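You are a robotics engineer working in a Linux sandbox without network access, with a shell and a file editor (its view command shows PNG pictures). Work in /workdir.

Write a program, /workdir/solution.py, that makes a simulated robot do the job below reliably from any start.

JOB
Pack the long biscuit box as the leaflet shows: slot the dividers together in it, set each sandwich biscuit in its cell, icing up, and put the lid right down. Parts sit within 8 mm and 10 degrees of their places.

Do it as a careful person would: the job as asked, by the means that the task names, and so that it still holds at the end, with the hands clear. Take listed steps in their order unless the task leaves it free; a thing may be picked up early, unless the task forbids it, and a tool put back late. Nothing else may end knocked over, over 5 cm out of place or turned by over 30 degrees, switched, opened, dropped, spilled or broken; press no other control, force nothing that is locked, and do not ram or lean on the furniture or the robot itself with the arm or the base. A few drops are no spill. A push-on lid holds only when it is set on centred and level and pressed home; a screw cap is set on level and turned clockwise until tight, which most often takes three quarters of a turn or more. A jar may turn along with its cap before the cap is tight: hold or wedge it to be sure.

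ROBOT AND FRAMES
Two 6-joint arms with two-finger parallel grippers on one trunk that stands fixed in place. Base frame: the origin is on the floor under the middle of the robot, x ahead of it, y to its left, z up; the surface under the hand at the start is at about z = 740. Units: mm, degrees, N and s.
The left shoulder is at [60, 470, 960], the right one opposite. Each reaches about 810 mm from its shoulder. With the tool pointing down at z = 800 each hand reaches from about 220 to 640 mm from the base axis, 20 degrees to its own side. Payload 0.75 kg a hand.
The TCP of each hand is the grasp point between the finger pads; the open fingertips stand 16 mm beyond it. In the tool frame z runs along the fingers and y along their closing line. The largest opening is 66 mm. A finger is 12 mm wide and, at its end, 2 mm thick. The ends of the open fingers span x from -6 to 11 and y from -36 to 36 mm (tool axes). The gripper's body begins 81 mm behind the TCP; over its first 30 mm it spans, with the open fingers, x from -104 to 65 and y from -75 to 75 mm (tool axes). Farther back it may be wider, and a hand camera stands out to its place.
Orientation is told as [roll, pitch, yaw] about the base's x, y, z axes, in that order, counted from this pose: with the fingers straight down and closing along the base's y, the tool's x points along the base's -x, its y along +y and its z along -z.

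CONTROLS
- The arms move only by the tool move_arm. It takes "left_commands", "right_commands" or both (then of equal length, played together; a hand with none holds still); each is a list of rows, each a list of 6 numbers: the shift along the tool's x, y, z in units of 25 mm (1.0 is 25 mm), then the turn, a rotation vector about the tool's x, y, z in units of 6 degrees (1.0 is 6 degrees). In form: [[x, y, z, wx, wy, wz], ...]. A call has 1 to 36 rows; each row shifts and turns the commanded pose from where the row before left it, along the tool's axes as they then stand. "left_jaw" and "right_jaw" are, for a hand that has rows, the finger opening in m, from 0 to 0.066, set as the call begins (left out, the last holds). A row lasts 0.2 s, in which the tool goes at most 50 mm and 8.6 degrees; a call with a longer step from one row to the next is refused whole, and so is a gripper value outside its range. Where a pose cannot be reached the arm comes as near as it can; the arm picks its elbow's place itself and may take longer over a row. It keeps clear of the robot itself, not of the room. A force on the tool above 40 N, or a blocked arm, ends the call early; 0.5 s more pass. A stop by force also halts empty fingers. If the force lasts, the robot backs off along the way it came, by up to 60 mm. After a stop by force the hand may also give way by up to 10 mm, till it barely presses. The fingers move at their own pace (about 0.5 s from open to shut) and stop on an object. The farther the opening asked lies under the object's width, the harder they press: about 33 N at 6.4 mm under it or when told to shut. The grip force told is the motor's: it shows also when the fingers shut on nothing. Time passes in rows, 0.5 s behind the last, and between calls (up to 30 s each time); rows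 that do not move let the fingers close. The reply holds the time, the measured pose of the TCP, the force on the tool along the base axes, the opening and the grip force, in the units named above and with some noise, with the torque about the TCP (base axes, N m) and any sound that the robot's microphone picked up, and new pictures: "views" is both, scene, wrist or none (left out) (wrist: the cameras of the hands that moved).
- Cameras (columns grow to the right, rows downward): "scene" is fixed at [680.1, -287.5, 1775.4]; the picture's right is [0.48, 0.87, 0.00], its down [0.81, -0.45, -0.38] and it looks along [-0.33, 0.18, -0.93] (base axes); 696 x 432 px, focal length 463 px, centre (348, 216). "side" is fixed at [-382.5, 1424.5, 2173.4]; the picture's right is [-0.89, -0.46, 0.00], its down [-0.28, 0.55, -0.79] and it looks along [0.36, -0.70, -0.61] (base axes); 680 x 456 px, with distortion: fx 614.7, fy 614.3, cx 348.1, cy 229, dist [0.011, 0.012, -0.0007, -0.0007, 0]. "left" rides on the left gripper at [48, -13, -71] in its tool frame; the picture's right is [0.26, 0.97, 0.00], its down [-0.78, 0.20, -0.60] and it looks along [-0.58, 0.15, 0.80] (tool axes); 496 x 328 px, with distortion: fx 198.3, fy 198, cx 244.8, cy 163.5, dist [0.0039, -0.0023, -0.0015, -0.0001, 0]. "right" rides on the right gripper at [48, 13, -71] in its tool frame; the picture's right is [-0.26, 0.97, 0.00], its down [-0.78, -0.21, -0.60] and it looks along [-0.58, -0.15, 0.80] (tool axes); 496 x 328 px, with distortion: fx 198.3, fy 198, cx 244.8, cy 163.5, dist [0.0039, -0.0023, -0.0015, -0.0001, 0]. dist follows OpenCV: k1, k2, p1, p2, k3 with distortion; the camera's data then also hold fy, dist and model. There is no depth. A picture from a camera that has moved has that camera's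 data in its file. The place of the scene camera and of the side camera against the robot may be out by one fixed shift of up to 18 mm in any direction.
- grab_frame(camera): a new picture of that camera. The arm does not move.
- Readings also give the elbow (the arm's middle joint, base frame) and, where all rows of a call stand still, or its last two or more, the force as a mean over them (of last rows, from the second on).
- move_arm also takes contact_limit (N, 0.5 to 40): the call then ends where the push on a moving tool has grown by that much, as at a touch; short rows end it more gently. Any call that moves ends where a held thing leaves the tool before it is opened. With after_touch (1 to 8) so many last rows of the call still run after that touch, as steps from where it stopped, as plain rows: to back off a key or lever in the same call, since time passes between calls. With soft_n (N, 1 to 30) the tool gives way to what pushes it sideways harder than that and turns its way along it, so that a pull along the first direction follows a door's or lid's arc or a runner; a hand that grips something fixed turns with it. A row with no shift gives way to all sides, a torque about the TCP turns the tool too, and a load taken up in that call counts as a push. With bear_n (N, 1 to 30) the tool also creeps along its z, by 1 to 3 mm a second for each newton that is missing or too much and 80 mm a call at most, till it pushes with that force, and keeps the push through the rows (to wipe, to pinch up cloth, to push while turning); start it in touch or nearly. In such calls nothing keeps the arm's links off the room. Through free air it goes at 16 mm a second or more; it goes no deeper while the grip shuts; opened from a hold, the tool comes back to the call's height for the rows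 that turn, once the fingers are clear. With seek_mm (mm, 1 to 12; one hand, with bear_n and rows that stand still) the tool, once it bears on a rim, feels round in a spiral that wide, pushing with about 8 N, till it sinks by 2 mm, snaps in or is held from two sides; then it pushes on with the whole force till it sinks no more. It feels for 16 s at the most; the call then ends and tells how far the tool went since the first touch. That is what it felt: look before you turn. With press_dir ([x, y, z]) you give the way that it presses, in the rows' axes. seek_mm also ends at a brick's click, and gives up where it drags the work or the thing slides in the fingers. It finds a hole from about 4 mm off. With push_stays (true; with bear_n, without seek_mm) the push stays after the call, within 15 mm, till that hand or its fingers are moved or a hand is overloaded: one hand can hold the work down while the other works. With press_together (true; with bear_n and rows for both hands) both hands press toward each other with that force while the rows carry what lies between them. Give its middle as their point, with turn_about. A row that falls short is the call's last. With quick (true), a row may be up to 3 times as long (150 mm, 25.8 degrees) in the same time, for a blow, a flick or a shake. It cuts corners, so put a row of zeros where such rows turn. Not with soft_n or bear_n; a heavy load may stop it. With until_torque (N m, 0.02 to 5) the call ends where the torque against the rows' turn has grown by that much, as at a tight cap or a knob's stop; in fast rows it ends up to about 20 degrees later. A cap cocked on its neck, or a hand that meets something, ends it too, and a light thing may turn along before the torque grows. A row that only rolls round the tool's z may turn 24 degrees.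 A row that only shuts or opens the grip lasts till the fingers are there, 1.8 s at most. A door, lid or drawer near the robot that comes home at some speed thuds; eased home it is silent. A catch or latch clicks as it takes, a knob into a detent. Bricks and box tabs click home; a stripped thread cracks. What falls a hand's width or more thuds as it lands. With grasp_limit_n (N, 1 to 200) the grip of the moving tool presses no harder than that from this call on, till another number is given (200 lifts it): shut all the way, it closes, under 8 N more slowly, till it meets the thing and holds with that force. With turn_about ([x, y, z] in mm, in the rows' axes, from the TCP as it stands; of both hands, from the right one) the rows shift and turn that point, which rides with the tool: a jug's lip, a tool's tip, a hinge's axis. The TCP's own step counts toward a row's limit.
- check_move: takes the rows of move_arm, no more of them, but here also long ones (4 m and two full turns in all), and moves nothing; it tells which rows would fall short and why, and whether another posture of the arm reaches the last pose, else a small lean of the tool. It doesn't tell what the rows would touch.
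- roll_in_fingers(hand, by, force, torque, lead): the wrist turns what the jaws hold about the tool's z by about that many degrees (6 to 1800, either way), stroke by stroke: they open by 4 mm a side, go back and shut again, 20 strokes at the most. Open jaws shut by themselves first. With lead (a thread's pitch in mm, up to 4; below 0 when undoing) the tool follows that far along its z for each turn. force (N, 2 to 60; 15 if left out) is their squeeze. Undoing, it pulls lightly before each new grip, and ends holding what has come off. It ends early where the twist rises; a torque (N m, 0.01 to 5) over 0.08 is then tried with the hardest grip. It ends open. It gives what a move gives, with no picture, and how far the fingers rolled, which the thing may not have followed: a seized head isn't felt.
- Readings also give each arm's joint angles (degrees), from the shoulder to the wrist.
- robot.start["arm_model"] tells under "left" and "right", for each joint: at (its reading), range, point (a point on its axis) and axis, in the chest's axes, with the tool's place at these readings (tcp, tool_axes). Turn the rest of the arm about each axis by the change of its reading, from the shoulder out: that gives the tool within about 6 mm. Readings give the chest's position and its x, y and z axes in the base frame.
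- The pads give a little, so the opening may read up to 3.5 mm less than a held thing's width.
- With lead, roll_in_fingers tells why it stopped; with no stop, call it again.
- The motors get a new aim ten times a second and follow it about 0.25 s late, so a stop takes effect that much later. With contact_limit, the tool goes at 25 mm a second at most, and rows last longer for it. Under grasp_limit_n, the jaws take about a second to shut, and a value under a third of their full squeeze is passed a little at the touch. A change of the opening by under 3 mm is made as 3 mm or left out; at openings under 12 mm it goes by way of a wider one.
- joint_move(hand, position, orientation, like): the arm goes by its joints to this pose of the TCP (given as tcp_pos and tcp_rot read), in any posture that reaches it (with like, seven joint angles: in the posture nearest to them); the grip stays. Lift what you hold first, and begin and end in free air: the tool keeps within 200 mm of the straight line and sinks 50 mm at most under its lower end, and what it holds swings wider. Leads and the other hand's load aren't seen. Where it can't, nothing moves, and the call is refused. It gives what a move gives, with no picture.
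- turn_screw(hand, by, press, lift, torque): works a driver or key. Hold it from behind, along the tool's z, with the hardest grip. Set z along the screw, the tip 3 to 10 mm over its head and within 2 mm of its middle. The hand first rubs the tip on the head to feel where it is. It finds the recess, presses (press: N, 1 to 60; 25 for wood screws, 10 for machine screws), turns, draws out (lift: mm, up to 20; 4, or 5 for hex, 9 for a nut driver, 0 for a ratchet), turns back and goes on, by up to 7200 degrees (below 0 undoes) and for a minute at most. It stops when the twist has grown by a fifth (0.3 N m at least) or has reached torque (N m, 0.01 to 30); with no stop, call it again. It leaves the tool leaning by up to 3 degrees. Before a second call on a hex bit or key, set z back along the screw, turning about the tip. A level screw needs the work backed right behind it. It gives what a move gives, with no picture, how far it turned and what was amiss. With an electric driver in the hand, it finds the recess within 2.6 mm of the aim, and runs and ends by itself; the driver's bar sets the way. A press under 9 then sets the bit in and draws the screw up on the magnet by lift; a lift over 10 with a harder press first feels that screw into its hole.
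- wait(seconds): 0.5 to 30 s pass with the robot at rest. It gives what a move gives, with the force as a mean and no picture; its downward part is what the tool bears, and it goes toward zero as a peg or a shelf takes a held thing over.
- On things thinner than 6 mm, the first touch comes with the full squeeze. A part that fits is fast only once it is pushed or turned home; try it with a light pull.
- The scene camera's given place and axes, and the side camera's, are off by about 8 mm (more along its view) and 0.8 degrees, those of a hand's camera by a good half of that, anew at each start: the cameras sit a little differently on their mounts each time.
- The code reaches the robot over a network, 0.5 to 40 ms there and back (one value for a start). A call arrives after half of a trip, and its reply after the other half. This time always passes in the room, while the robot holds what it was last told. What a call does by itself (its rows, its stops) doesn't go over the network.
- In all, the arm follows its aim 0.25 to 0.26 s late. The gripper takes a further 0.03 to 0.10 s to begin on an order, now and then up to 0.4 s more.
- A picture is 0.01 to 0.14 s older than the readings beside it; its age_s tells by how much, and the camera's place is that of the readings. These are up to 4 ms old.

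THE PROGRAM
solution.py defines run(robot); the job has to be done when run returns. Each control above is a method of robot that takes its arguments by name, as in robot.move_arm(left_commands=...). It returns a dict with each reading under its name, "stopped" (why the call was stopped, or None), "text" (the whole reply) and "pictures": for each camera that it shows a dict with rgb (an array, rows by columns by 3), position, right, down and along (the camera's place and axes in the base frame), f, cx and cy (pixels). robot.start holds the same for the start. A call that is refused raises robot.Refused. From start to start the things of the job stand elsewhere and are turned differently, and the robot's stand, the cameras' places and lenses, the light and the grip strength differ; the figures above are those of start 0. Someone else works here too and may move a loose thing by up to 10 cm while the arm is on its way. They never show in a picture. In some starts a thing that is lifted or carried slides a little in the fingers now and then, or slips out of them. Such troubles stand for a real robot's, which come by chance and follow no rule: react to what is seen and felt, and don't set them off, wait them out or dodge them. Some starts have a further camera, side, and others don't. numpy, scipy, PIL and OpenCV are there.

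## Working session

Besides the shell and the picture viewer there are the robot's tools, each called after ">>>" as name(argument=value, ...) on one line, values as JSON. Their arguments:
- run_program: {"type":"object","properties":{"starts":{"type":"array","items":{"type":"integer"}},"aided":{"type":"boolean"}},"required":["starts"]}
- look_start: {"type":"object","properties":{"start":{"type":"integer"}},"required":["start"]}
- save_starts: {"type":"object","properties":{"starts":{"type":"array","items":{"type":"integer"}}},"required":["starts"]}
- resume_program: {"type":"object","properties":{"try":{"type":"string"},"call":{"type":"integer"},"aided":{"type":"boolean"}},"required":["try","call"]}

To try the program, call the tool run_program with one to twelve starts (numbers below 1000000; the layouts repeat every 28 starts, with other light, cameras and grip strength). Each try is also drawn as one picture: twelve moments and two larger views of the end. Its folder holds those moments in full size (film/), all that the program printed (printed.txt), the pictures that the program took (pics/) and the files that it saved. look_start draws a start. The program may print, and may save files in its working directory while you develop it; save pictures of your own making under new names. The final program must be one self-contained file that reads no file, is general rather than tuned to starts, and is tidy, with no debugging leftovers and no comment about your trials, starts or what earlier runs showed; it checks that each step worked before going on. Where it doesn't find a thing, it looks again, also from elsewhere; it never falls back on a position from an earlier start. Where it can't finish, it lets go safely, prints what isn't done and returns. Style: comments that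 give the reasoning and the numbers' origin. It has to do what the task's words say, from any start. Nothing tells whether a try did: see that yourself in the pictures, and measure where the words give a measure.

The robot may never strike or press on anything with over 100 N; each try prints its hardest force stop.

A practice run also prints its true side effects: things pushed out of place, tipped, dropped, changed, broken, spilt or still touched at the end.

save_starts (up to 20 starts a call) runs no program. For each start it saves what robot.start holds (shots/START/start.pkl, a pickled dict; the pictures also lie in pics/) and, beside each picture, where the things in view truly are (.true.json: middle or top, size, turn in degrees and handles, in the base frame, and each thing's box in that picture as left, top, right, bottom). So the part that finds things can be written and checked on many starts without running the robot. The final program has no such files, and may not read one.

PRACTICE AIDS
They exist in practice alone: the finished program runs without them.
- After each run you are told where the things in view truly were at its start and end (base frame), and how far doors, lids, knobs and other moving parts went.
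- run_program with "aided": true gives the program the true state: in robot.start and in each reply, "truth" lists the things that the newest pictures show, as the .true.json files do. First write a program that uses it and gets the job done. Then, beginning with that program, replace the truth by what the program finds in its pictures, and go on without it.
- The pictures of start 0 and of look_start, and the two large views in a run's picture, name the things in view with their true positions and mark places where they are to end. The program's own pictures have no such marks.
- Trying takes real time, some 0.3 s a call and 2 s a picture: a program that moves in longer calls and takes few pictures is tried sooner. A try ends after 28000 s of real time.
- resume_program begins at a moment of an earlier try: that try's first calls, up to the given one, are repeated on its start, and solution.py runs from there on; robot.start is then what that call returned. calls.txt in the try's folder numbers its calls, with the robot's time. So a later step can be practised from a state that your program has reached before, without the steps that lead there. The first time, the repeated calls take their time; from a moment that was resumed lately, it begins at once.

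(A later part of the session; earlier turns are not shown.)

```bash
cd /workdir && ls && wc -l src/*.py && cat src/10_geometry.py src/20_arm.py src/30_vision.py
```

```text
__pycache__
pics
runs
shots
solution.py
src
src_old1
src_v027
start0
tools
v
   88 src/10_geometry.py
   35 src/20_arm.py
  269 src/30_vision.py
   51 src/40_hand.py
  125 src/50_things.py
  244 src/60_control.py
  311 src/70_table.py
  319 src/80_job.py
   66 src/90_run.py
 1508 total
import copy
import itertools

import cv2
import numpy as np
from scipy.linalg import block_diag
from scipy.spatial import ConvexHull
from scipy.spatial.transform import Rotation

# ---------------------------------------------------------------------------------------------
# Poses are 4 x 4 matrices, lengths are in mm and angles in degrees.
# ---------------------------------------------------------------------------------------------

TABLE = 740.0


def pose(position=(0, 0, 0), rotation=None):
    T = np.eye(4)
    T[:3, 3] = position
    if rotation is not None:
        T[:3, :3] = rotation
    return T


def turn(axis, degrees):
    """A turn about the axis 'x', 'y' or 'z'."""
    c, s = np.cos(np.radians(degrees)), np.sin(np.radians(degrees))
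    i, j = {"x": (1, 2), "y": (2, 0), "z": (0, 1)}[axis]
    T = np.eye(4)
    T[i, i], T[i, j], T[j, i], T[j, j] = c, -s, s, c
    return T


def shift(x=0.0, y=0.0, z=0.0):
    return pose((x, y, z))


def flat(x, y, z, yaw):
    """The pose of a thing that stands upright."""
    return shift(x, y, z) @ turn("z", yaw)


def step(v):
    """A shift v[:3] together with a rotation vector v[3:]."""
    return pose(v[:3], cv2.Rodrigues(np.radians(np.array(v[3:], float)))[0])


def about(point, T):
    """The turn T, made about a point."""
    return pose(point) @ T @ inv(pose(point))


def unstep(T):
    return np.r_[T[:3, 3], Rotation.from_matrix(T[:3, :3]).as_rotvec(degrees=True)]


def inv(T):
    return pose(-T[:3, :3].T @ T[:3, 3], T[:3, :3].T)


def apply(T, points):
    return np.asarray(points, float) @ T[:3, :3].T + T[:3, 3]


def yaw_of(T):
    return np.degrees(np.arctan2(T[1, 0] - T[0, 1], T[0, 0] + T[1, 1]))


def tilt_of(T):
    return np.degrees(np.arccos(np.clip(T[2, 2], -1, 1)))


def wrap(angle, period=360.0):
    return (angle + period / 2) % period - period / 2


def norm(v):
    return np.linalg.norm(v, axis=-1)


def apart(A, B):
    """The distance between two poses as seen from above."""
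    return norm(A[:2, 3] - B[:2, 3])


# Fingers straight down and closing along y, the hand's camera on the robot's side.
DOWN = np.diag([-1.0, 1.0, -1.0, 1.0])

# ---------------------------------------------------------------------------------------------
# The arm, from robot.start["arm_model"]: waist, shoulder, elbow and a three-axis wrist.
# ---------------------------------------------------------------------------------------------

SHOULDER = {"left": np.array([60.0, 470.0, 960.0]), "right": np.array([60.0, -470.0, 960.0])}
UPPER_ARM = np.hypot(59.55, 300.0)
ELBOW_CRANK = np.degrees(np.arctan2(59.55, 300.0))
FOREARM = 300.0
WRIST_TO_TCP = 199.8


def forward(side, q):
    return (pose(SHOULDER[side]) @ turn("z", q[0]) @ turn("y", q[1]) @ shift(59.55, 0, 300.0)
            @ turn("y", q[2]) @ shift(z=FOREARM) @ turn("z", q[3]) @ turn("y", q[4])
            @ turn("z", q[5]) @ shift(z=WRIST_TO_TCP))


def stretch(side, T):
    """The distance from the shoulder to the wrist; the arm is straight at 606."""
    return norm(T[:3, 3] - WRIST_TO_TCP * T[:3, 2] - SHOULDER[side])


def joints(side, T):
    """The joint angles for a tool pose, elbow up; beyond reach, those of the straight arm."""
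    wrist = T[:3, 3] - WRIST_TO_TCP * T[:3, 2] - SHOULDER[side]
    d = np.clip(norm(wrist), 100.0, UPPER_ARM + FOREARM - 0.01)
    waist = np.degrees(np.arctan2(wrist[1], wrist[0]))
    lean = np.degrees(np.arctan2(norm(wrist[:2]), wrist[2]))
    upper = lean - np.degrees(np.arccos((UPPER_ARM ** 2 + d * d - FOREARM ** 2) / (2 * UPPER_ARM * d)))
    fore = lean + np.degrees(np.arccos((FOREARM ** 2 + d * d - UPPER_ARM ** 2) / (2 * FOREARM * d)))
    M = (turn("z", waist) @ turn("y", fore)).T @ T
    hand = np.degrees([np.arctan2(M[1, 2], M[0, 2]), np.arccos(np.clip(M[2, 2], -1, 1)),
                       np.arctan2(M[2, 1], -M[2, 0])])
    return np.r_[waist, upper - ELBOW_CRANK, fore - upper + ELBOW_CRANK, hand]

# ---------------------------------------------------------------------------------------------
# Seeing: a thing is located by laying its model's outline on the colour edges in a picture.
# ---------------------------------------------------------------------------------------------


def ramp(value, low, high):
    return np.clip((value - low) / (high - low), 0, 1)


def colour_share(rgb, colour):
    """How surely (0 to 1) each pixel has this colour.

    Log ratios of the channels don't change with shade. In (log R/G, log B/G) the materials lie
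    at: pink card (0.45, 0.08), wood (0.3, -0.45), gold floor (0.27, -0.65), white card (0, -0.05),
    mat (-0.28, 0.16), green icing (-0.3, -0.2), lilac icing (0.15, 0.33), rose icing (0.42, 0.15).
    """
    lit = rgb.max(axis=-1)
    if colour == "dark":
        return 1 - ramp(np.log(lit + 4), np.log(35), np.log(130))
    red = np.log((rgb[..., 0] + 4) / (rgb[..., 1] + 4))
    blue = np.log((rgb[..., 2] + 4) / (rgb[..., 1] + 4))
    if colour == "pink":
        return ramp(red + blue, -0.05, 0.4) * ramp(red - blue, -0.05, 0.1)
    if colour == "rose":
        return ramp(red + 1.5 * blue, -0.05, 0.45) * ramp(red - blue, -0.05, 0.1)
    if colour == "lilac":
        return ramp(blue + 0.6 * red, 0.02, 0.3) * ramp(red - blue, 0.12, -0.04)
    if colour == "green":
        return ramp(-red - 0.25 * blue, -0.03, 0.25) * ramp(blue, 0.08, -0.02)
    if colour == "wood":
        return ramp(blue, -0.12, -0.28) * ramp(red, 0.0, 0.1)
    # White card; its shaded faces pick up some colour from the gold floor or from the mat.
    return (ramp(red - blue, 0.7, 0.3) * ramp(red - blue, -0.35, -0.05) * ramp(red + blue, 0.35, 0.1)
            * ramp(lit, 20, 50))


class View:
    """One picture, its lens, and the pose T of the camera."""

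    def __init__(self, picture):
        self.rgb = np.asarray(picture["rgb"], np.float32)
        self.smooth = cv2.GaussianBlur(self.rgb, (0, 0), 0.6)
        self.size = np.array(self.rgb.shape[1::-1])
        self.f = np.array([picture["f"], picture.get("fy", picture["f"])], float)
        self.centre = np.array([picture["cx"], picture["cy"]], float) - 0.5
        self.dist = np.array(picture.get("dist", np.zeros(5)), float)
        axes = np.array([picture["right"], picture["down"], picture["along"]], float).T
        self.T = pose(picture["position"], Rotation.from_matrix(axes).as_matrix())
        self.hidden = np.zeros(self.rgb.shape[:2], np.float32)
        self.shares = {}

    def bend(self, xy):
        k1, k2, p1, p2, k3 = self.dist
        x, y = xy[..., 0], xy[..., 1]
        r2 = np.minimum(x * x + y * y, 4.0)
        radial = r2 * (k1 + r2 * (k2 + r2 * k3))
        return np.stack([x * radial + 2 * p1 * x * y + p2 * (r2 + 2 * x * x),
                         y * radial + 2 * p2 * x * y + p1 * (r2 + 2 * y * y)], axis=-1)

    def project(self, points):
        """Pixels of points given in the camera's frame; those behind it land far outside."""
        xy = np.clip(points[..., :2] / np.maximum(points[..., 2:], 1.0), -30, 30)
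        pixels = (xy + self.bend(xy)) * self.f + self.centre
        return np.where(points[..., 2:] > 1.0, pixels, -9999.0)

    def rays(self, pixels):
        xy = (np.asarray(pixels, float) - self.centre) / self.f
        xy = xy - self.bend(xy)
        return np.concatenate([xy, np.ones_like(xy[..., :1])], axis=-1)

    def pixels(self, points):
        return self.project(apply(inv(self.T), points))

    def on_level(self, pixels, z):
        """Where the rays through these pixels meet the level z."""
        rays = self.rays(pixels) @ self.T[:3, :3].T
        return self.T[:3, 3] + rays * (z - self.T[2, 3]) / np.minimum(rays[..., 2:], -1e-3)

    def share(self, colour):
        if colour not in self.shares:
            self.shares[colour] = colour_share(self.smooth, colour).astype(np.float32)
        return self.shares[colour]

    def shows(self, pixels, margin=2):
        inside = ((pixels > margin) & (pixels < self.size - 1 - margin)).all(axis=-1)
        return inside & (sample(self.hidden, pixels) < 0.01)


def sample(image, pixels):
    """Bilinear samples of an image at any array of pixels."""
    spots = np.asarray(pixels, np.float32).reshape(-1, 2)
    grid = np.zeros((len(spots) // 1024 + 1, 1024, 2), np.float32)
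    grid.reshape(-1, 2)[:len(spots)] = spots
    values = cv2.remap(image, grid, None, cv2.INTER_LINEAR, borderMode=cv2.BORDER_REPLICATE)
    values = values.reshape((-1,) + image.shape[2:])[:len(spots)]
    return values.reshape(np.shape(pixels)[:-1] + image.shape[2:])


def block(x0, x1, y0, y1, z0, z1):
    return np.array(list(itertools.product((x0, x1), (y0, y1), (z0, z1))), float)


class Shape:
    """A union of convex solids of one colour, with points and tangents along its sharp edges.
    Its trimmings are further solids, which only block the view."""

    def __init__(self, colour, solids, trimmings=(), spacing=3.0):
        self.colour = colour
        self.corners = np.vstack(solids)
        self.planes = [np.unique(ConvexHull(corners).equations.round(5), axis=0) for corners in (*solids, *trimmings)]
        points, tangents = [], []
        for corners in solids:
            hull = ConvexHull(corners)
            for face, others in enumerate(hull.neighbors):
                for k, other in enumerate(others):
                    if face < other and hull.equations[face, :3] @ hull.equations[other, :3] < 0.99:
                        a, b = corners[np.delete(hull.simplices[face], k)]
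                        count = max(1, int(norm(b - a) / spacing))
                        points += [a + (b - a) * (i + 0.5) / count for i in range(count)]
                        tangents += [(b - a) / norm(b - a)] * count
        self.points, self.tangents = np.array(points), np.array(tangents)

    def crest(self):
        """The same shape, with only its top edges to be matched."""
        shape, top = copy.copy(self), self.points[:, 2] > self.corners[:, 2].max() - 0.1
        shape.points, shape.tangents = self.points[top], self.tangents[top]
        return shape

    def depth(self, T, rays):
        """The depth at which each of a camera's rays hits the shape posed at T before it."""
        eye, rays = inv(T)[:3, 3], rays @ T[:3, :3]
        nearest = np.full(len(rays), np.inf)
        for planes in self.planes:
            rate = planes[:, :3] @ rays.T
            rate[np.abs(rate) < 1e-9] = 1e-9
            reach = -(planes[:, :3] @ eye + planes[:, 3])[:, None] / rate
            enters = np.where(rate < 0, reach, -np.inf).max(axis=0)
            leaves = np.where(rate > 0, reach, np.inf).min(axis=0)
            nearest = np.where((enters < leaves) & (enters > 0), np.minimum(enters, nearest), nearest)
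        return nearest

    def outline(self, view, T, others=()):
        """Edge points where the shape stands out against another colour in this view.

        T and the poses in others, a list of (shape, pose), are in the camera's frame. Each
        tangent is signed so that normals() points away from the shape.
        """
        keep = view.shows(view.project(apply(T, self.points)))
        points, tangents = self.points[keep], self.tangents[keep]
        pixels, out = normals(view, T, points, tangents)
        depth = apply(T, points)[:, 2]
        beside = [view.rays(pixels + side * 0.3 * out) for side in (1, -1)]
        own = [self.depth(T, rays) for rays in beside]
        sign = np.where(own[0] > own[1], 1.0, -1.0)
        keep = (np.minimum(*own) > depth - 4) & (np.minimum(*own) < depth + 4) & (np.maximum(*own) > depth + 4)
        points, tangents = points[keep], (tangents * sign[:, None])[keep]
        return self.in_the_clear(view, T, points, tangents, [(self, T), *others])

    def in_the_clear(self, view, T, points, tangents, others, backed=False):
        """Drops the points that something covers and, unless they are backed by another colour,
        those that lie before the shape's own."""
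        pixels, out = normals(view, T, points, tangents)
        depth = apply(T, points)[:, 2]
        keep = view.shows(pixels)
        outside, inside = view.rays(pixels + 2.0 * out), view.rays(pixels - 1.0 * out)
        behind, alike = np.full(len(points), np.inf), np.zeros(len(points), bool)
        for shape, U in others:
            hit = shape.depth(U, outside)
            if U is not T:
                keep &= np.minimum(hit, shape.depth(U, inside)) > depth - 3
            alike = np.where(hit < behind, {shape.colour, self.colour} in ({self.colour}, {"pink", "rose"}), alike)
            behind = np.minimum(hit, behind)
        keep &= backed | ~alike
        return points[keep], tangents[keep]


def normals(view, T, points, tangents):
    pixels = view.project(apply(T, points))
    along = view.project(apply(T, points + 0.2 * tangents)) - pixels
    along /= np.maximum(norm(along), 1e-9)[:, None]
    return pixels, np.stack([along[:, 1], -along[:, 0]], axis=-1)


def find_edges(view, colour, pixels, out, reach):
    """How far along each normal the colour ends (pixels), and how clearly (0 to 1)."""
    t = np.arange(-reach - 3, reach + 3.01, 0.5)
    along = out[:, ::-1] * (-1, 1)
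    spots = (pixels[:, None, None] + t[:, None, None] * out[:, None, None]
             + np.array([-1.0, 0.0, 1.0])[:, None] * along[:, None, None])
    share = sample(view.share(colour), spots).mean(axis=2)
    free = view.shows(spots[:, :, 1], 0)
    drop = (share[:, 3:-9] - share[:, 9:-3]) * free[:, 3:-9] * free[:, 9:-3]
    best = (drop * (1 - 0.4 * (t[6:-6] / reach) ** 2)).argmax(axis=1)
    rows = np.arange(len(pixels))
    clear = drop[rows, best]
    # The colour share leans toward the brighter side of an edge; the steepest change of the
    # raw colour nearby doesn't.
    rgb = sample(view.rgb, spots).mean(axis=2)
    near = rgb[rows[:, None], best[:, None] + np.arange(1, 12)]
    change = near[:, 2:4].mean(axis=1) - near[:, 7:9].mean(axis=1)
    slope = ((near[:, :-2] - near[:, 2:]) * change[:, None]).sum(axis=2)
    peak = slope[:, 1:-1].argmax(axis=1) + 1
    a, b, c = (slope[rows, peak + k] for k in (-1, 0, 1))
    fine = np.clip(0.5 * (a - c) / np.minimum(a - 2 * b + c, -1e-6), -0.7, 0.7)
    return t[best + 6] + 0.5 * (peak - 4 + fine), clear


class Fit:
    """The outcome of fit_outline."""

    def __init__(self, x, information, matched, expected):
        self.x, self.information = x, information
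        self.matched, self.share = matched, matched / max(expected, 1)


def fit_outline(view, place, sigma, others=lambda x: [], reaches=(12, 6, 3, 2), start=None):
    """Finds the parameters x that lay the outlines of place(x) on the picture's edges.

    place(x) lists (shape, pose in the camera's frame), and others(x) what else may be in the
    way; x is expected within sigma of zero.
    The search narrows through reaches (pixels), and stray edges are weighted out.
    """
    sigma = np.asarray(sigma, float)
    x = np.zeros(len(sigma)) if start is None else np.array(start, float)
    information, matched, expected = np.zeros((len(x), len(x))), 0, 0
    for reach in reaches:
        placed = place(x)
        found, expected = [], 0
        for i, (shape, T) in enumerate(placed):
            points, tangents = shape.outline(view, T, others(x) + placed[:i] + placed[i + 1:])
            pixels, out = normals(view, T, points, tangents)
            offset, clear = find_edges(view, shape.colour, pixels, out, reach)
            good = clear > 0.25
            found.append((points[good], out[good], (pixels + offset[:, None] * out)[good], clear[good]))
            expected += len(points)
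        trust = np.concatenate([f[3] for f in found])
        if len(trust) < 6:
            return Fit(x, information * 0, 0, expected)

        def misses(v):
            return np.concatenate([((view.project(apply(T, points)) - edge) * out).sum(axis=1)
                                   for (_, T), (points, out, edge, _) in zip(place(v), found)])

        for scale in (reach / 2, reach / 4, reach / 6):
            miss = misses(x)
            J = np.stack([(misses(x + 0.01 * e) - miss) / 0.01 for e in np.eye(len(x))], axis=1)
            # Neighbouring points share their errors, so each counts as if it were 1 px uncertain.
            weight = trust / (1 + (miss / max(scale, 0.5)) ** 2) ** 2
            information = J.T @ (J * weight[:, None])
            x = x - np.linalg.solve(information + np.diag(sigma ** -2.0),
                                    J.T @ (weight * miss) + x / sigma ** 2)
        matched = int((np.abs(misses(x)) < 1.0).sum())
    return Fit(x, information, matched, expected)


class Contour(Shape):
    """A shape whose outline is given point by point, each with a point inside the shape."""

    def __init__(self, colour, solid, points, tangents, insides):
        super().__init__(colour, [solid], spacing=100.0)
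        self.points, self.tangents, self.insides = points, tangents, insides

    def outline(self, view, T, others=()):
        pixels, out = normals(view, T, self.points, self.tangents)
        sign = np.sign(((pixels - view.project(apply(T, self.insides))) * out).sum(axis=1))[:, None]
        # On the near side, the icing's edge lies before the biscuit's own baked flank.
        backed = np.isfinite(self.depth(T, view.rays(pixels + 6 * sign * out)))
        return self.in_the_clear(view, T, self.points, self.tangents * sign, others, backed)
```

```bash
cd /workdir && cat src/40_hand.py src/50_things.py src/60_control.py
```

```text
# ---------------------------------------------------------------------------------------------
# The hand. Its finger was triangulated in the hand's camera at several openings: a wedge with a
# knuckle behind it. y counts outward from half the opening.
# ---------------------------------------------------------------------------------------------

TIP = 18.7
WEDGE = np.array([(x, y, z) for xs, ys, z in (((-3.4, 6.7), (0.15, 1.35), TIP),
                                              ((-19.9, 16.8), (4.45, 21.9), -30.0))
                  for x in xs for y in ys])
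KNUCKLE = np.array([(x, y, z) for x, z in ((14.4, -29.4), (24.3, -42.3), (26.3, -49), (14.8, -66.5),
                                           (-21, -30), (-21, -75)) for y in (5.1, 26.1)])


def on_finger(points, side, opening):
    return (np.asarray(points) + (0, opening / 2, 0)) * (1, side, 1)


def finger(side, opening):
    """The three edges round a fingertip that the hand's camera sees against the background."""
    wedge = on_finger(WEDGE, side, opening)
    points, tangents = [], []
    for a, b, parts in ((0, 4, np.linspace(0.03, 0.6, 16)), (3, 7, np.linspace(0.03, 0.5, 16)),
                        (0, 2, np.linspace(0.25, 0.75, 4))):
        points += [wedge[a] + (wedge[b] - wedge[a]) * part for part in parts]
        tangents += [(wedge[b] - wedge[a]) / norm(wedge[b] - wedge[a])] * len(parts)
    return Contour("dark", wedge, np.array(points), np.array(tangents), wedge.mean(axis=0))


def hide_fingers(view, mount, opening):
    """Marks the pixels that the hand's own fingers cover."""
    mask = np.zeros(view.rgb.shape[:2], np.uint8)
    for piece, side in itertools.product((WEDGE, KNUCKLE), (1, -1)):
        corners = apply(inv(mount), on_finger(piece, side, opening))
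        corners[:, 2] = np.maximum(corners[:, 2], 3.0)
        cv2.fillConvexPoly(mask, cv2.convexHull((view.project(corners) * 8).astype(np.int32)), 1, shift=3)
    view.hidden = cv2.dilate(mask, np.ones((3, 3), np.uint8)).astype(np.float32)


def find_mount(view, nominal, opening):
    """The camera's true pose in the tool's frame, from where the fingers show; None if they don't.

    The mount is out by some 4 mm and half a degree, so the search starts from several places.
    """
    view.hidden[:] = 0
    fingers = [finger(side, opening) for side in (1, -1)]
    fits = [fit_outline(view, lambda x: [(f, inv(nominal @ step(x))) for f in fingers],
                        [4, 4, 5, 0.4, 0.4, 0.4], reaches=(12, 8, 4, 2, 2), start=start + (0, 0, 0, 0))
            for start in ((0, 0), (5, 0), (-5, 0), (0, 5), (0, -5))]
    best = max(fits, key=lambda fit: fit.matched)
    return (nominal @ step(best.x), best.share)

# ---------------------------------------------------------------------------------------------
# The things, as measured in the hands' cameras. Each has its origin under its middle, with z up,
# y along the box and x toward the box's back.
# ---------------------------------------------------------------------------------------------

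RIM, FLOOR = 34.4, 3.6
CARD_HEIGHT = 26.0
PITCH = 52.0
LID_HEIGHT = 18.5
BISCUIT_HEIGHT = 20.5
MAT, TRAY = TABLE + 6, TABLE + 4


def frame(half_width, half_length, breadth, bottom, inner_bottom, top):
    """Four mitred walls."""
    corners = [(1, 1), (1, -1), (-1, -1), (-1, 1)]
    return [np.array([(sx * (half_width - inward), sy * (half_length - inward), z)
                      for sx, sy in (corners[i], corners[i - 1])
                      for inward, z in ((0, bottom), (0, top), (breadth, inner_bottom), (breadth, top))])
            for i in range(4)]


def ring(half_width, half_length):
    return [(sx * half_width, sy * half_length) for sx, sy in ((1, 1), (1, -1), (-1, -1), (-1, 1), (1, 1))]


class Kind:
    """What one sort of thing looks like, and the turn (period) that leaves it the same.

    For search(), its colour shows at the heights levels along the lines on, and not along the
    lines off.
    """

    def __init__(self, name, shape, period, levels, on, off):
        self.name, self.shape, self.period = name, shape, period
        self.levels, self.on, self.off = levels, on, off
        self.radius = norm(shape.corners[:, :2]).max()


def biscuit_kind(name, colour, period, radius):
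    """A biscuit is known by its icing, whose radius is given over the angle from the back."""
    angles = np.arange(-177.5, 180, 5)
    rim = np.c_[np.cos(np.radians(angles)), np.sin(np.radians(angles)), 0 * angles] * radius(angles)[:, None]
    tangents = np.roll(rim, -1, axis=0) - np.roll(rim, 1, axis=0)
    tangents /= norm(tangents)[:, None]
    top = np.array([0, 0, BISCUIT_HEIGHT])
    # The baked part stands out by 1.3 mm round the icing.
    body = np.vstack([1.07 * rim[::6], 1.07 * rim[::6] + top])
    shape = Contour(colour, body, rim + top, tangents, rim + top + np.cross((0, 0, 1), tangents))
    loop = np.vstack([rim, rim[:1]])[:, :2]
    return Kind(name, shape, period, [BISCUIT_HEIGHT], [0.4 * loop, 0.75 * loop], [1.35 * loop])


BOX = Kind("box", Shape("pink", frame(53.5, 131.5, 2.5, 0, FLOOR, RIM)), 180, [RIM - 2, RIM - 16],
           [ring(52, 130)], [ring(42, 120), ring(62, 140)])
RIBBON = [block(-57, 57, -8, 8, LID_HEIGHT, LID_HEIGHT + 1), block(-19, 19, -25, 25, LID_HEIGHT, LID_HEIGHT + 15)]
LID = Kind("lid", Shape("pink", frame(57, 135, 2, 0, 0, LID_HEIGHT)
                        + frame(57, 135, 10.3, LID_HEIGHT - 1.5, LID_HEIGHT - 1.5, LID_HEIGHT), RIBBON),
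           180, [LID_HEIGHT], [ring(52, 130)], [ring(36, 114), ring(68, 146)])
ZIGZAG = np.array([(-50, 127), (0, 127), (0, -127), (50, -127)])
LONG = Kind("long divider", Shape("card", [block(-1, 1, -128, 128, 0, CARD_HEIGHT),
                                           block(-50, 0, 126, 128, 0, CARD_HEIGHT),
                                           block(0, 50, -128, -126, 0, CARD_HEIGHT)]),
            180, [CARD_HEIGHT - 2, CARD_HEIGHT - 12], [ZIGZAG], [ZIGZAG + 9, ZIGZAG - 9])
SHORT = Kind("short divider", Shape("card", [block(-50, 50, -1, 1, 0, CARD_HEIGHT)]),
             180, [CARD_HEIGHT - 2, CARD_HEIGHT - 12], [[(-48, 0), (48, 0)]],
             [[(-48, 9), (48, 9)], [(-48, -9), (48, -9)], [(57, 0), (90, 0)], [(-57, 0), (-90, 0)]])
HEART = biscuit_kind("heart", "rose", 360, lambda a: np.interp(
    np.abs(a), np.arange(0, 181, 10), [10.0, 12.0, 16.2, 18.9, 20.5, 21.1, 20.6, 19.4, 17.9, 16.3, 14.8,
                                       13.7, 13.05, 12.8, 12.8, 13.2, 13.9, 15.2, 16.8]))
FLOWER = biscuit_kind("flower", "green", 60, lambda a: 14.65 + 3.55 * np.abs(np.sin(np.radians(3 * a))) ** 1.4)
ROUND = biscuit_kind("round biscuit", "lilac", 30, lambda a: 17.4 + 0.33 * np.cos(np.radians(12 * a)))
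BISCUITS = HEART, FLOWER, ROUND


def breadth(kind, tool):
    """The width of a thing along the closing line of a tool pose on it."""
    return np.ptp(apply(inv(tool), kind.shape.corners)[:, 1])


class Thing:
    """A thing at the pose T, whose height may be out by level_doubt. Once packed, it has a seat."""

    def __init__(self, kind, T, level_doubt=0.5):
        self.kind, self.T, self.level_doubt, self.seat = kind, T, level_doubt, None


def facing(kind, T, yaw):
    """Of the poses in which a thing looks just as at T, the one turned nearest to yaw."""
    return T @ turn("z", yaw + wrap(yaw_of(T) - yaw, kind.period) - yaw_of(T))


def search(view, kind, base, middle, radius, grid=2.0):
    """Likely poses of a kind of thing that stands on the level base, the best first.

    The picture is laid flat at each of the kind's levels. Only over the thing's footprint does
    its colour show at all of them, and that map is matched with the footprint at every turn.
    """
    half = int((kind.radius + 45) / grid)
    steps = np.arange(-2 * (half + int(radius / grid)), 2 * (half + int(radius / grid)) + 1) * grid / 2
    x, y = np.meshgrid(middle[0] + steps, middle[1] + steps, indexing="ij")
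    pixels = [view.pixels(np.stack([x, y, 0 * x + base + z], axis=-1)) for z in kind.levels]
    seen = np.all([view.shows(p) for p in pixels], axis=0).astype(np.float32)
    colour = np.min([sample(view.share(kind.shape.colour), p) for p in pixels], axis=0) * seen
    slack = 3 if kind.radius < 30 else 5
    maps = cv2.dilate(colour, np.ones((slack, slack), np.uint8))[::2, ::2], colour[::2, ::2]
    seen = np.ascontiguousarray(seen[::2, ::2])
    yaws = np.arange(0, kind.period, min(np.degrees(4.0 / kind.radius), 10)) - kind.period / 2
    best, best_yaw = -1.0, 0.0
    for yaw in yaws:
        means = []
        for lines, image in zip((kind.on, kind.off), maps):
            stencil = np.zeros((2 * half + 1, 2 * half + 1), np.float32)
            cv2.polylines(stencil, [np.round((np.array(line) @ turn("z", yaw)[:2, :2].T / grid + half)[:, ::-1])
                                    .astype(np.int32) for line in lines], False, 1.0)
            total, visible = (cv2.matchTemplate(np.ascontiguousarray(m), stencil / stencil.sum(), cv2.TM_CCORR)
                              for m in (image * seen, seen))
            # A thing that is partly out of sight is judged by the part that shows.
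            means.append(total / np.maximum(visible, 0.6))
        score = means[0] - 1.5 * means[1]
        best, best_yaw = np.maximum(best, score), np.where(score > best, yaw, best_yaw)
    peaks = np.argwhere((best == cv2.dilate(best, np.ones((21, 21), np.uint8))) & (best > 0.15))
    found = [(best[i, j], flat(x[2 * (i + half), 0], y[0, 2 * (j + half)], base, best_yaw[i, j])) for i, j in peaks]
    return sorted(found, key=lambda f: -f[0])

# ---------------------------------------------------------------------------------------------
# Moving and looking with one arm.
# ---------------------------------------------------------------------------------------------

FULL_STRETCH = 604.0
JOINT_RANGE = np.array([(-175, 175), (-104, 70), (2, 178), (-175, 175), (-105, 126), (-175, 175)])
PARK = {"left": flat(300, 420, 960, 0) @ DOWN, "right": flat(320, -440, 960, 0) @ DOWN}
# The robot keeps knuckles and camera off its own bench, which check_move puts at x = 171.
BENCH_EDGE, BENCH_TOP = 176.0, 865.0
HAND_CORNERS = [(x, y, -30) for x in (-25, 25) for y in (-59, 59)] + [(65, -20, -81), (65, 20, -81)]
# Friction lets each joint trail its aim by about this much, either way, and the arm sags. At the
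# shoulder both grow with the reach; these are the values at 480 mm.
TRAIL = np.array([0.2, 0.72, 0.4, 0.12, 0.12, 0.28])
SAG = np.array([0.0, -1.0, -0.4, 0.0, -0.1, 0.0])
LEAST_STEP = np.array([0.05, 0.1, 0.1, 0.15, 0.15, 0.15])
# The true joint angles differ from the read ones by a fixed part and a part that varies with the
# posture (standard deviations, degrees).
FIXED_ERROR = np.array([0.7, 0.7, 0.7, 3.0, 3.0, 3.0])
VARYING_ERROR = np.array([0.15, 0.3, 0.3, 0.6, 0.6, 0.6])


class Trouble(Exception):
    """A step didn't work."""


def between(side, A, B, part):
    """A pose on the way from A to B. The wrist goes straight, so it stays within reach, and the
    hand turns the way round that the last joint allows."""
    wrists, yaws, leans = [], [], []
    for T in (A, B):
        q = joints(side, T)
        wrists.append(T[:3, 3] - WRIST_TO_TCP * T[:3, 2])
        yaws.append(q[0] - q[5] + wrap(yaw_of(T @ DOWN) - q[0] + q[5]))
        leans.append(unstep(turn("z", -yaws[-1]) @ T @ DOWN) * (0, 0, 0, 1, 1, 1))
    wrist, yaw, lean, height = ((1 - part) * a + part * b for a, b in (wrists, yaws, leans, (A[2, 3], B[2, 3])))
    T = turn("z", yaw) @ step(lean) @ DOWN
    T[:3, 3] = *(wrist + WRIST_TO_TCP * T[:3, 2])[:2], height
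    return T


class Hand:
    """One arm. Poses given to it and told by it are true ones, as far as it has learnt them."""

    def __init__(self, robot, side):
        self.robot, self.side = robot, side
        self.fixed, self.offset, self.spread = None, np.zeros(6), np.diag(FIXED_ERROR ** 2)
        self.sag = SAG
        self.mount = self.seen_at = self.view = None
        self.held = self.grip = self.width = self.source = None
        # Rows count from the commanded pose, which no reading tells; this move makes it known.
        self.note(robot.joint_move(hand=side, position=PARK[side][:3, 3].tolist(), orientation=[0, 0, 0],
                                   like=robot.start[side + "_joint angles"]))
        self.aim = joints(side, PARK[side])

    def note(self, reply):
        self.reply = reply
        angles = Rotation.from_euler("xyz", reply[self.side + "_tcp_rot"], degrees=True)
        self.read = pose(reply[self.side + "_tcp_pos"], angles.as_matrix()) @ DOWN
        self.q = joints(self.side, self.read)
        self.opening = reply[self.side + "_opening"]

    @property
    def T(self):
        return forward(self.side, self.q + self.offset)

    def reaches(self, T, margin=0.0):
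        """Whether the arm can take a pose, with a margin in mm or, at most of the joints, in degrees."""
        q, corners = joints(self.side, T), apply(T, HAND_CORNERS)
        spare = 2 + margin * np.array([1, 0.2, 1, 1, 1, 1])
        return (stretch(self.side, T) < FULL_STRETCH - margin and q[4] > 5
                and ((corners[:, 0] > BENCH_EDGE + margin) | (corners[:, 2] > BENCH_TOP + margin)).all()
                and (np.abs(q - JOINT_RANGE.mean(axis=1)) < np.ptp(JOINT_RANGE, axis=1) / 2 - spare).all())

    def load(self, T):
        return np.array([1, apart(T, pose(SHOULDER[self.side])) / 480, 1, 1, 1, 1])

    def idle(self):
        """The aim at which the arm rests where it is."""
        return self.q + self.load(self.read) * self.sag

    def play(self, aims, jaw=None, **options):
        """Sends a row for each of these joint aims. Tells whether they all ran."""
        rows = []
        for a, b in zip([self.aim] + aims, aims):
            whole = unstep(inv(forward(self.side, a)) @ forward(self.side, b))
            parts = np.linspace(0, 1, int(max(norm(whole[:3]) / 48, norm(whole[3:]) / 8)) + 2)
            poses = [forward(self.side, a + part * (b - a)) for part in parts]
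            rows += [(unstep(inv(A) @ B) / (25, 25, 25, 6, 6, 6)).tolist() for A, B in zip(poses, poses[1:])]
        if jaw is not None:
            options[self.side + "_jaw"] = jaw / 1000
        for first in range(0, len(rows), 36):
            self.note(self.robot.move_arm(**{self.side + "_commands": rows[first:first + 36]}, **options))
            if self.reply["stopped"]:
                # The robot then aims to stay where it has got to.
                self.aim = self.idle()
                return False
        self.aim = aims[-1]
        return True

    def move(self, *goals, pace=30.0, touching=False, jaw=None):
        """Goes through the goals at up to pace mm a row, each joint aimed ahead by its trail."""
        path, A = [], self.T
        for B in goals:
            if not self.reaches(B):
                raise Trouble(f"the {self.side} arm can't reach {B[:3, 3].round()}")
            probe = [between(self.side, A, B, part) for part in np.linspace(0, 1, 13)]
            moves = np.array([unstep(inv(a) @ b) for a, b in zip(probe, probe[1:])])
            rows = 12 * max(norm(moves[:, :3]).max() / pace, norm(moves[:, 3:]).max() / min(pace / 4, 6.0))
            parts = np.linspace(0, 1, int(rows) + 2)[1:]
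            if B is goals[-1]:
                # A joint that is eased to rest ends the same way behind its aim each time.
                parts = np.r_[parts[:-1], 1 - parts[0] * np.array([0.4, 0.12, 0.0])]
            path += [between(self.side, A, B, part) for part in parts]
            A = B
        track = np.array([self.q] + [joints(self.side, T) - self.offset for T in path])
        ways = np.zeros_like(track)
        for j in range(6):
            # Between its turning points a joint goes one way. One that has next to no way to go is
            # aimed at the middle of its play, where it stays put.
            steps = np.diff(track[:, j])
            turns = np.r_[0, np.flatnonzero(steps[1:] * steps[:-1] <= 0) + 1, len(steps)]
            for a, b in zip(turns, turns[1:]):
                if abs(track[b, j] - track[a, j]) > LEAST_STEP[j]:
                    ways[a + 1:b + 1, j] = np.sign(steps[a])
        done = self.play([q + self.load(T) * (self.sag + way * TRAIL) for q, way, T in zip(track[1:], ways[1:], path)], jaw)
        if done and not touching:
            # Each move ends with a millimetre or so of chance error, so only part of a miss is learnt.
            self.sag = np.clip(self.sag + 0.3 * (track[-1] - self.q), SAG - 1, SAG + 1)
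            done = norm(self.T[:3, 3] - A[:3, 3]) < 15
        return done

    def settle(self, T, within, points=((0, 0, TIP),), tries=6):
        """Comes down on T again and again, till some points of the tool rest close enough to their places.

        A small step alone would stick or overshoot; a run-up from above repeats to half a millimetre.
        """
        for _ in range(tries):
            miss = apply(self.T, points) - apply(T, points)
            if norm(miss[:, :2]).max() < within and np.abs(miss[:, 2]).max() < 2 * within + 0.3:
                break
            self.move(shift(z=5) @ T, T, pace=2.5)

    def relax(self):
        """Aims each joint within its friction of where it is, so that the arm presses on nothing."""
        play = 0.7 * self.load(self.read) * TRAIL
        self.play([np.clip(self.aim, self.idle() - play, self.idle() + play)])

    def wait(self, seconds):
        self.note(self.robot.wait(seconds=seconds))

    def set_jaw(self, opening, **options):
        self.play([self.aim] * 2, opening, **options)

    def shut(self, force):
        """Shuts the fingers, and waits till they have come to rest."""
        for _ in range(4):
            before = self.opening
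            self.set_jaw(0.0, grasp_limit_n=force)
            if abs(self.opening - before) < 0.5:
                break

    def holds(self):
        return self.opening > 0.5 * self.width

    def strain(self, T):
        """How awkward a pose is: near full stretch, near the end of the roll, or with the wrist
        straight, where its two rolls work against each other."""
        if not self.reaches(T, 7):
            return np.inf
        q = joints(self.side, T)
        return ((max(stretch(self.side, T) - 545, 0) / 25) ** 2 + (q[5] / 130) ** 4 + (q[3] / 70) ** 2
                + (max(30 - q[4], 0) / 10) ** 2)

    def look(self):
        """A new picture. What was learnt of the arm's error in another posture fades."""
        self.play([self.aim], views="wrist")
        view = self.view = View(self.reply["pictures"][self.side])
        if self.mount is None:
            mount, share = find_mount(view, inv(self.read) @ view.T, self.opening)
            if share < 0.7:
                return None
            self.mount = mount
        if self.seen_at is not None:
            keep = np.exp(-norm(self.q - self.seen_at) / 30)
            if self.fixed is not None:
                self.offset = self.fixed + keep * (self.offset - self.fixed)
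                self.spread = keep ** 2 * self.spread[:6, :6]
            self.spread[:6, :6] += np.diag(2 * (1 - keep ** 2) * VARYING_ERROR ** 2 + 0.03 ** 2)
        self.seen_at = self.q
        view.T = self.T @ self.mount
        hide_fingers(view, self.mount, self.opening)
        return view

    def locate(self, thing, T, others, doubt, least):
        """Measures, in the last picture, a thing that stands about at T, and the arm's own error
        with it. doubt tells how far its x, y, z and yaw may be out; None goes on from the last
        measurement of a thing that has stayed put. Tells whether the least share of it showed."""
        prior = self.spread if doubt is None else block_diag(self.spread[:6, :6], np.diag(doubt) ** 2)
        root = np.linalg.cholesky(prior)
        # Close up, the box's own walls may not fix its place along them; the dividers' tops do.
        cards = [other for other in others if thing.kind is BOX and other.seat is not None and other.kind in (LONG, SHORT)]
        matched = [(thing.kind.shape, thing.T)] + [(card.kind.shape.crest(), card.T) for card in cards]
        passive = [(other.kind.shape, other.T) for other in others if other not in cards]

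        def seen(v, shapes):
            x = root @ v
            U = inv(forward(self.side, self.q + self.offset + x[:6]) @ self.mount) @ T @ flat(*x[6:]) @ inv(thing.T)
            return [(shape, U @ place) for shape, place in shapes]

        def covers(v):
            return seen(v, passive) + ([(self.held.kind.shape, inv(self.mount) @ self.grip)] if self.held else [])

        reaches = (20, 14, 9, 5, 3, 2) if thing.kind.radius > 30 and (doubt is None or doubt[0] > 5) else (14, 9, 5, 3, 2)
        fit = fit_outline(self.view, lambda v: seen(v, matched), np.ones(10), covers, reaches)
        if fit.share < least or fit.matched < 25:
            return False
        x = root @ fit.x
        self.spread = root @ np.linalg.inv(np.eye(10) + fit.information) @ root.T
        self.offset = self.offset + x[:6]
        self.view.T = self.T @ self.mount
        thing.T = T @ flat(*x[6:])
        return True

    def locate_held(self, others, doubt):
        """Measures, in the last picture, how the held thing sits in the fingers. doubt is the play
        that a grip leaves it; in case it has slid, a much wider play is tried as well."""
        covers = [(other.kind.shape, inv(self.view.T) @ other.T) for other in others]
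        kind = self.held.kind
        # A biscuit is soft: it shows as narrow as the opening, and a little longer for that.
        narrow = min(self.opening / breadth(kind, inv(self.grip)), 1) if kind in BISCUITS else 1
        squash = about(self.grip[:3, 3] * (1, 0, 1), np.diag([narrow ** -0.3, narrow, 1, 1]))

        def grip(x):
            return about((0, 0, TIP), step(x)) @ self.grip

        near, far = (fit_outline(self.view, lambda x: [(kind.shape, inv(self.mount) @ squash @ grip(x))],
                                 np.multiply(doubt, wider), lambda x: covers, reaches)
                     for wider, reaches in ((1, (12, 8, 5, 3, 2)), (4, (30, 24, 18, 12, 8, 5, 3, 2))))
        fit = far if far.share > near.share + 0.15 and far.matched > near.matched + 3 else near
        if fit.share < 0.5 or fit.matched < 9:
            return False
        self.grip = grip(fit.x)
        self.held.T = self.T @ self.grip
        return True
```

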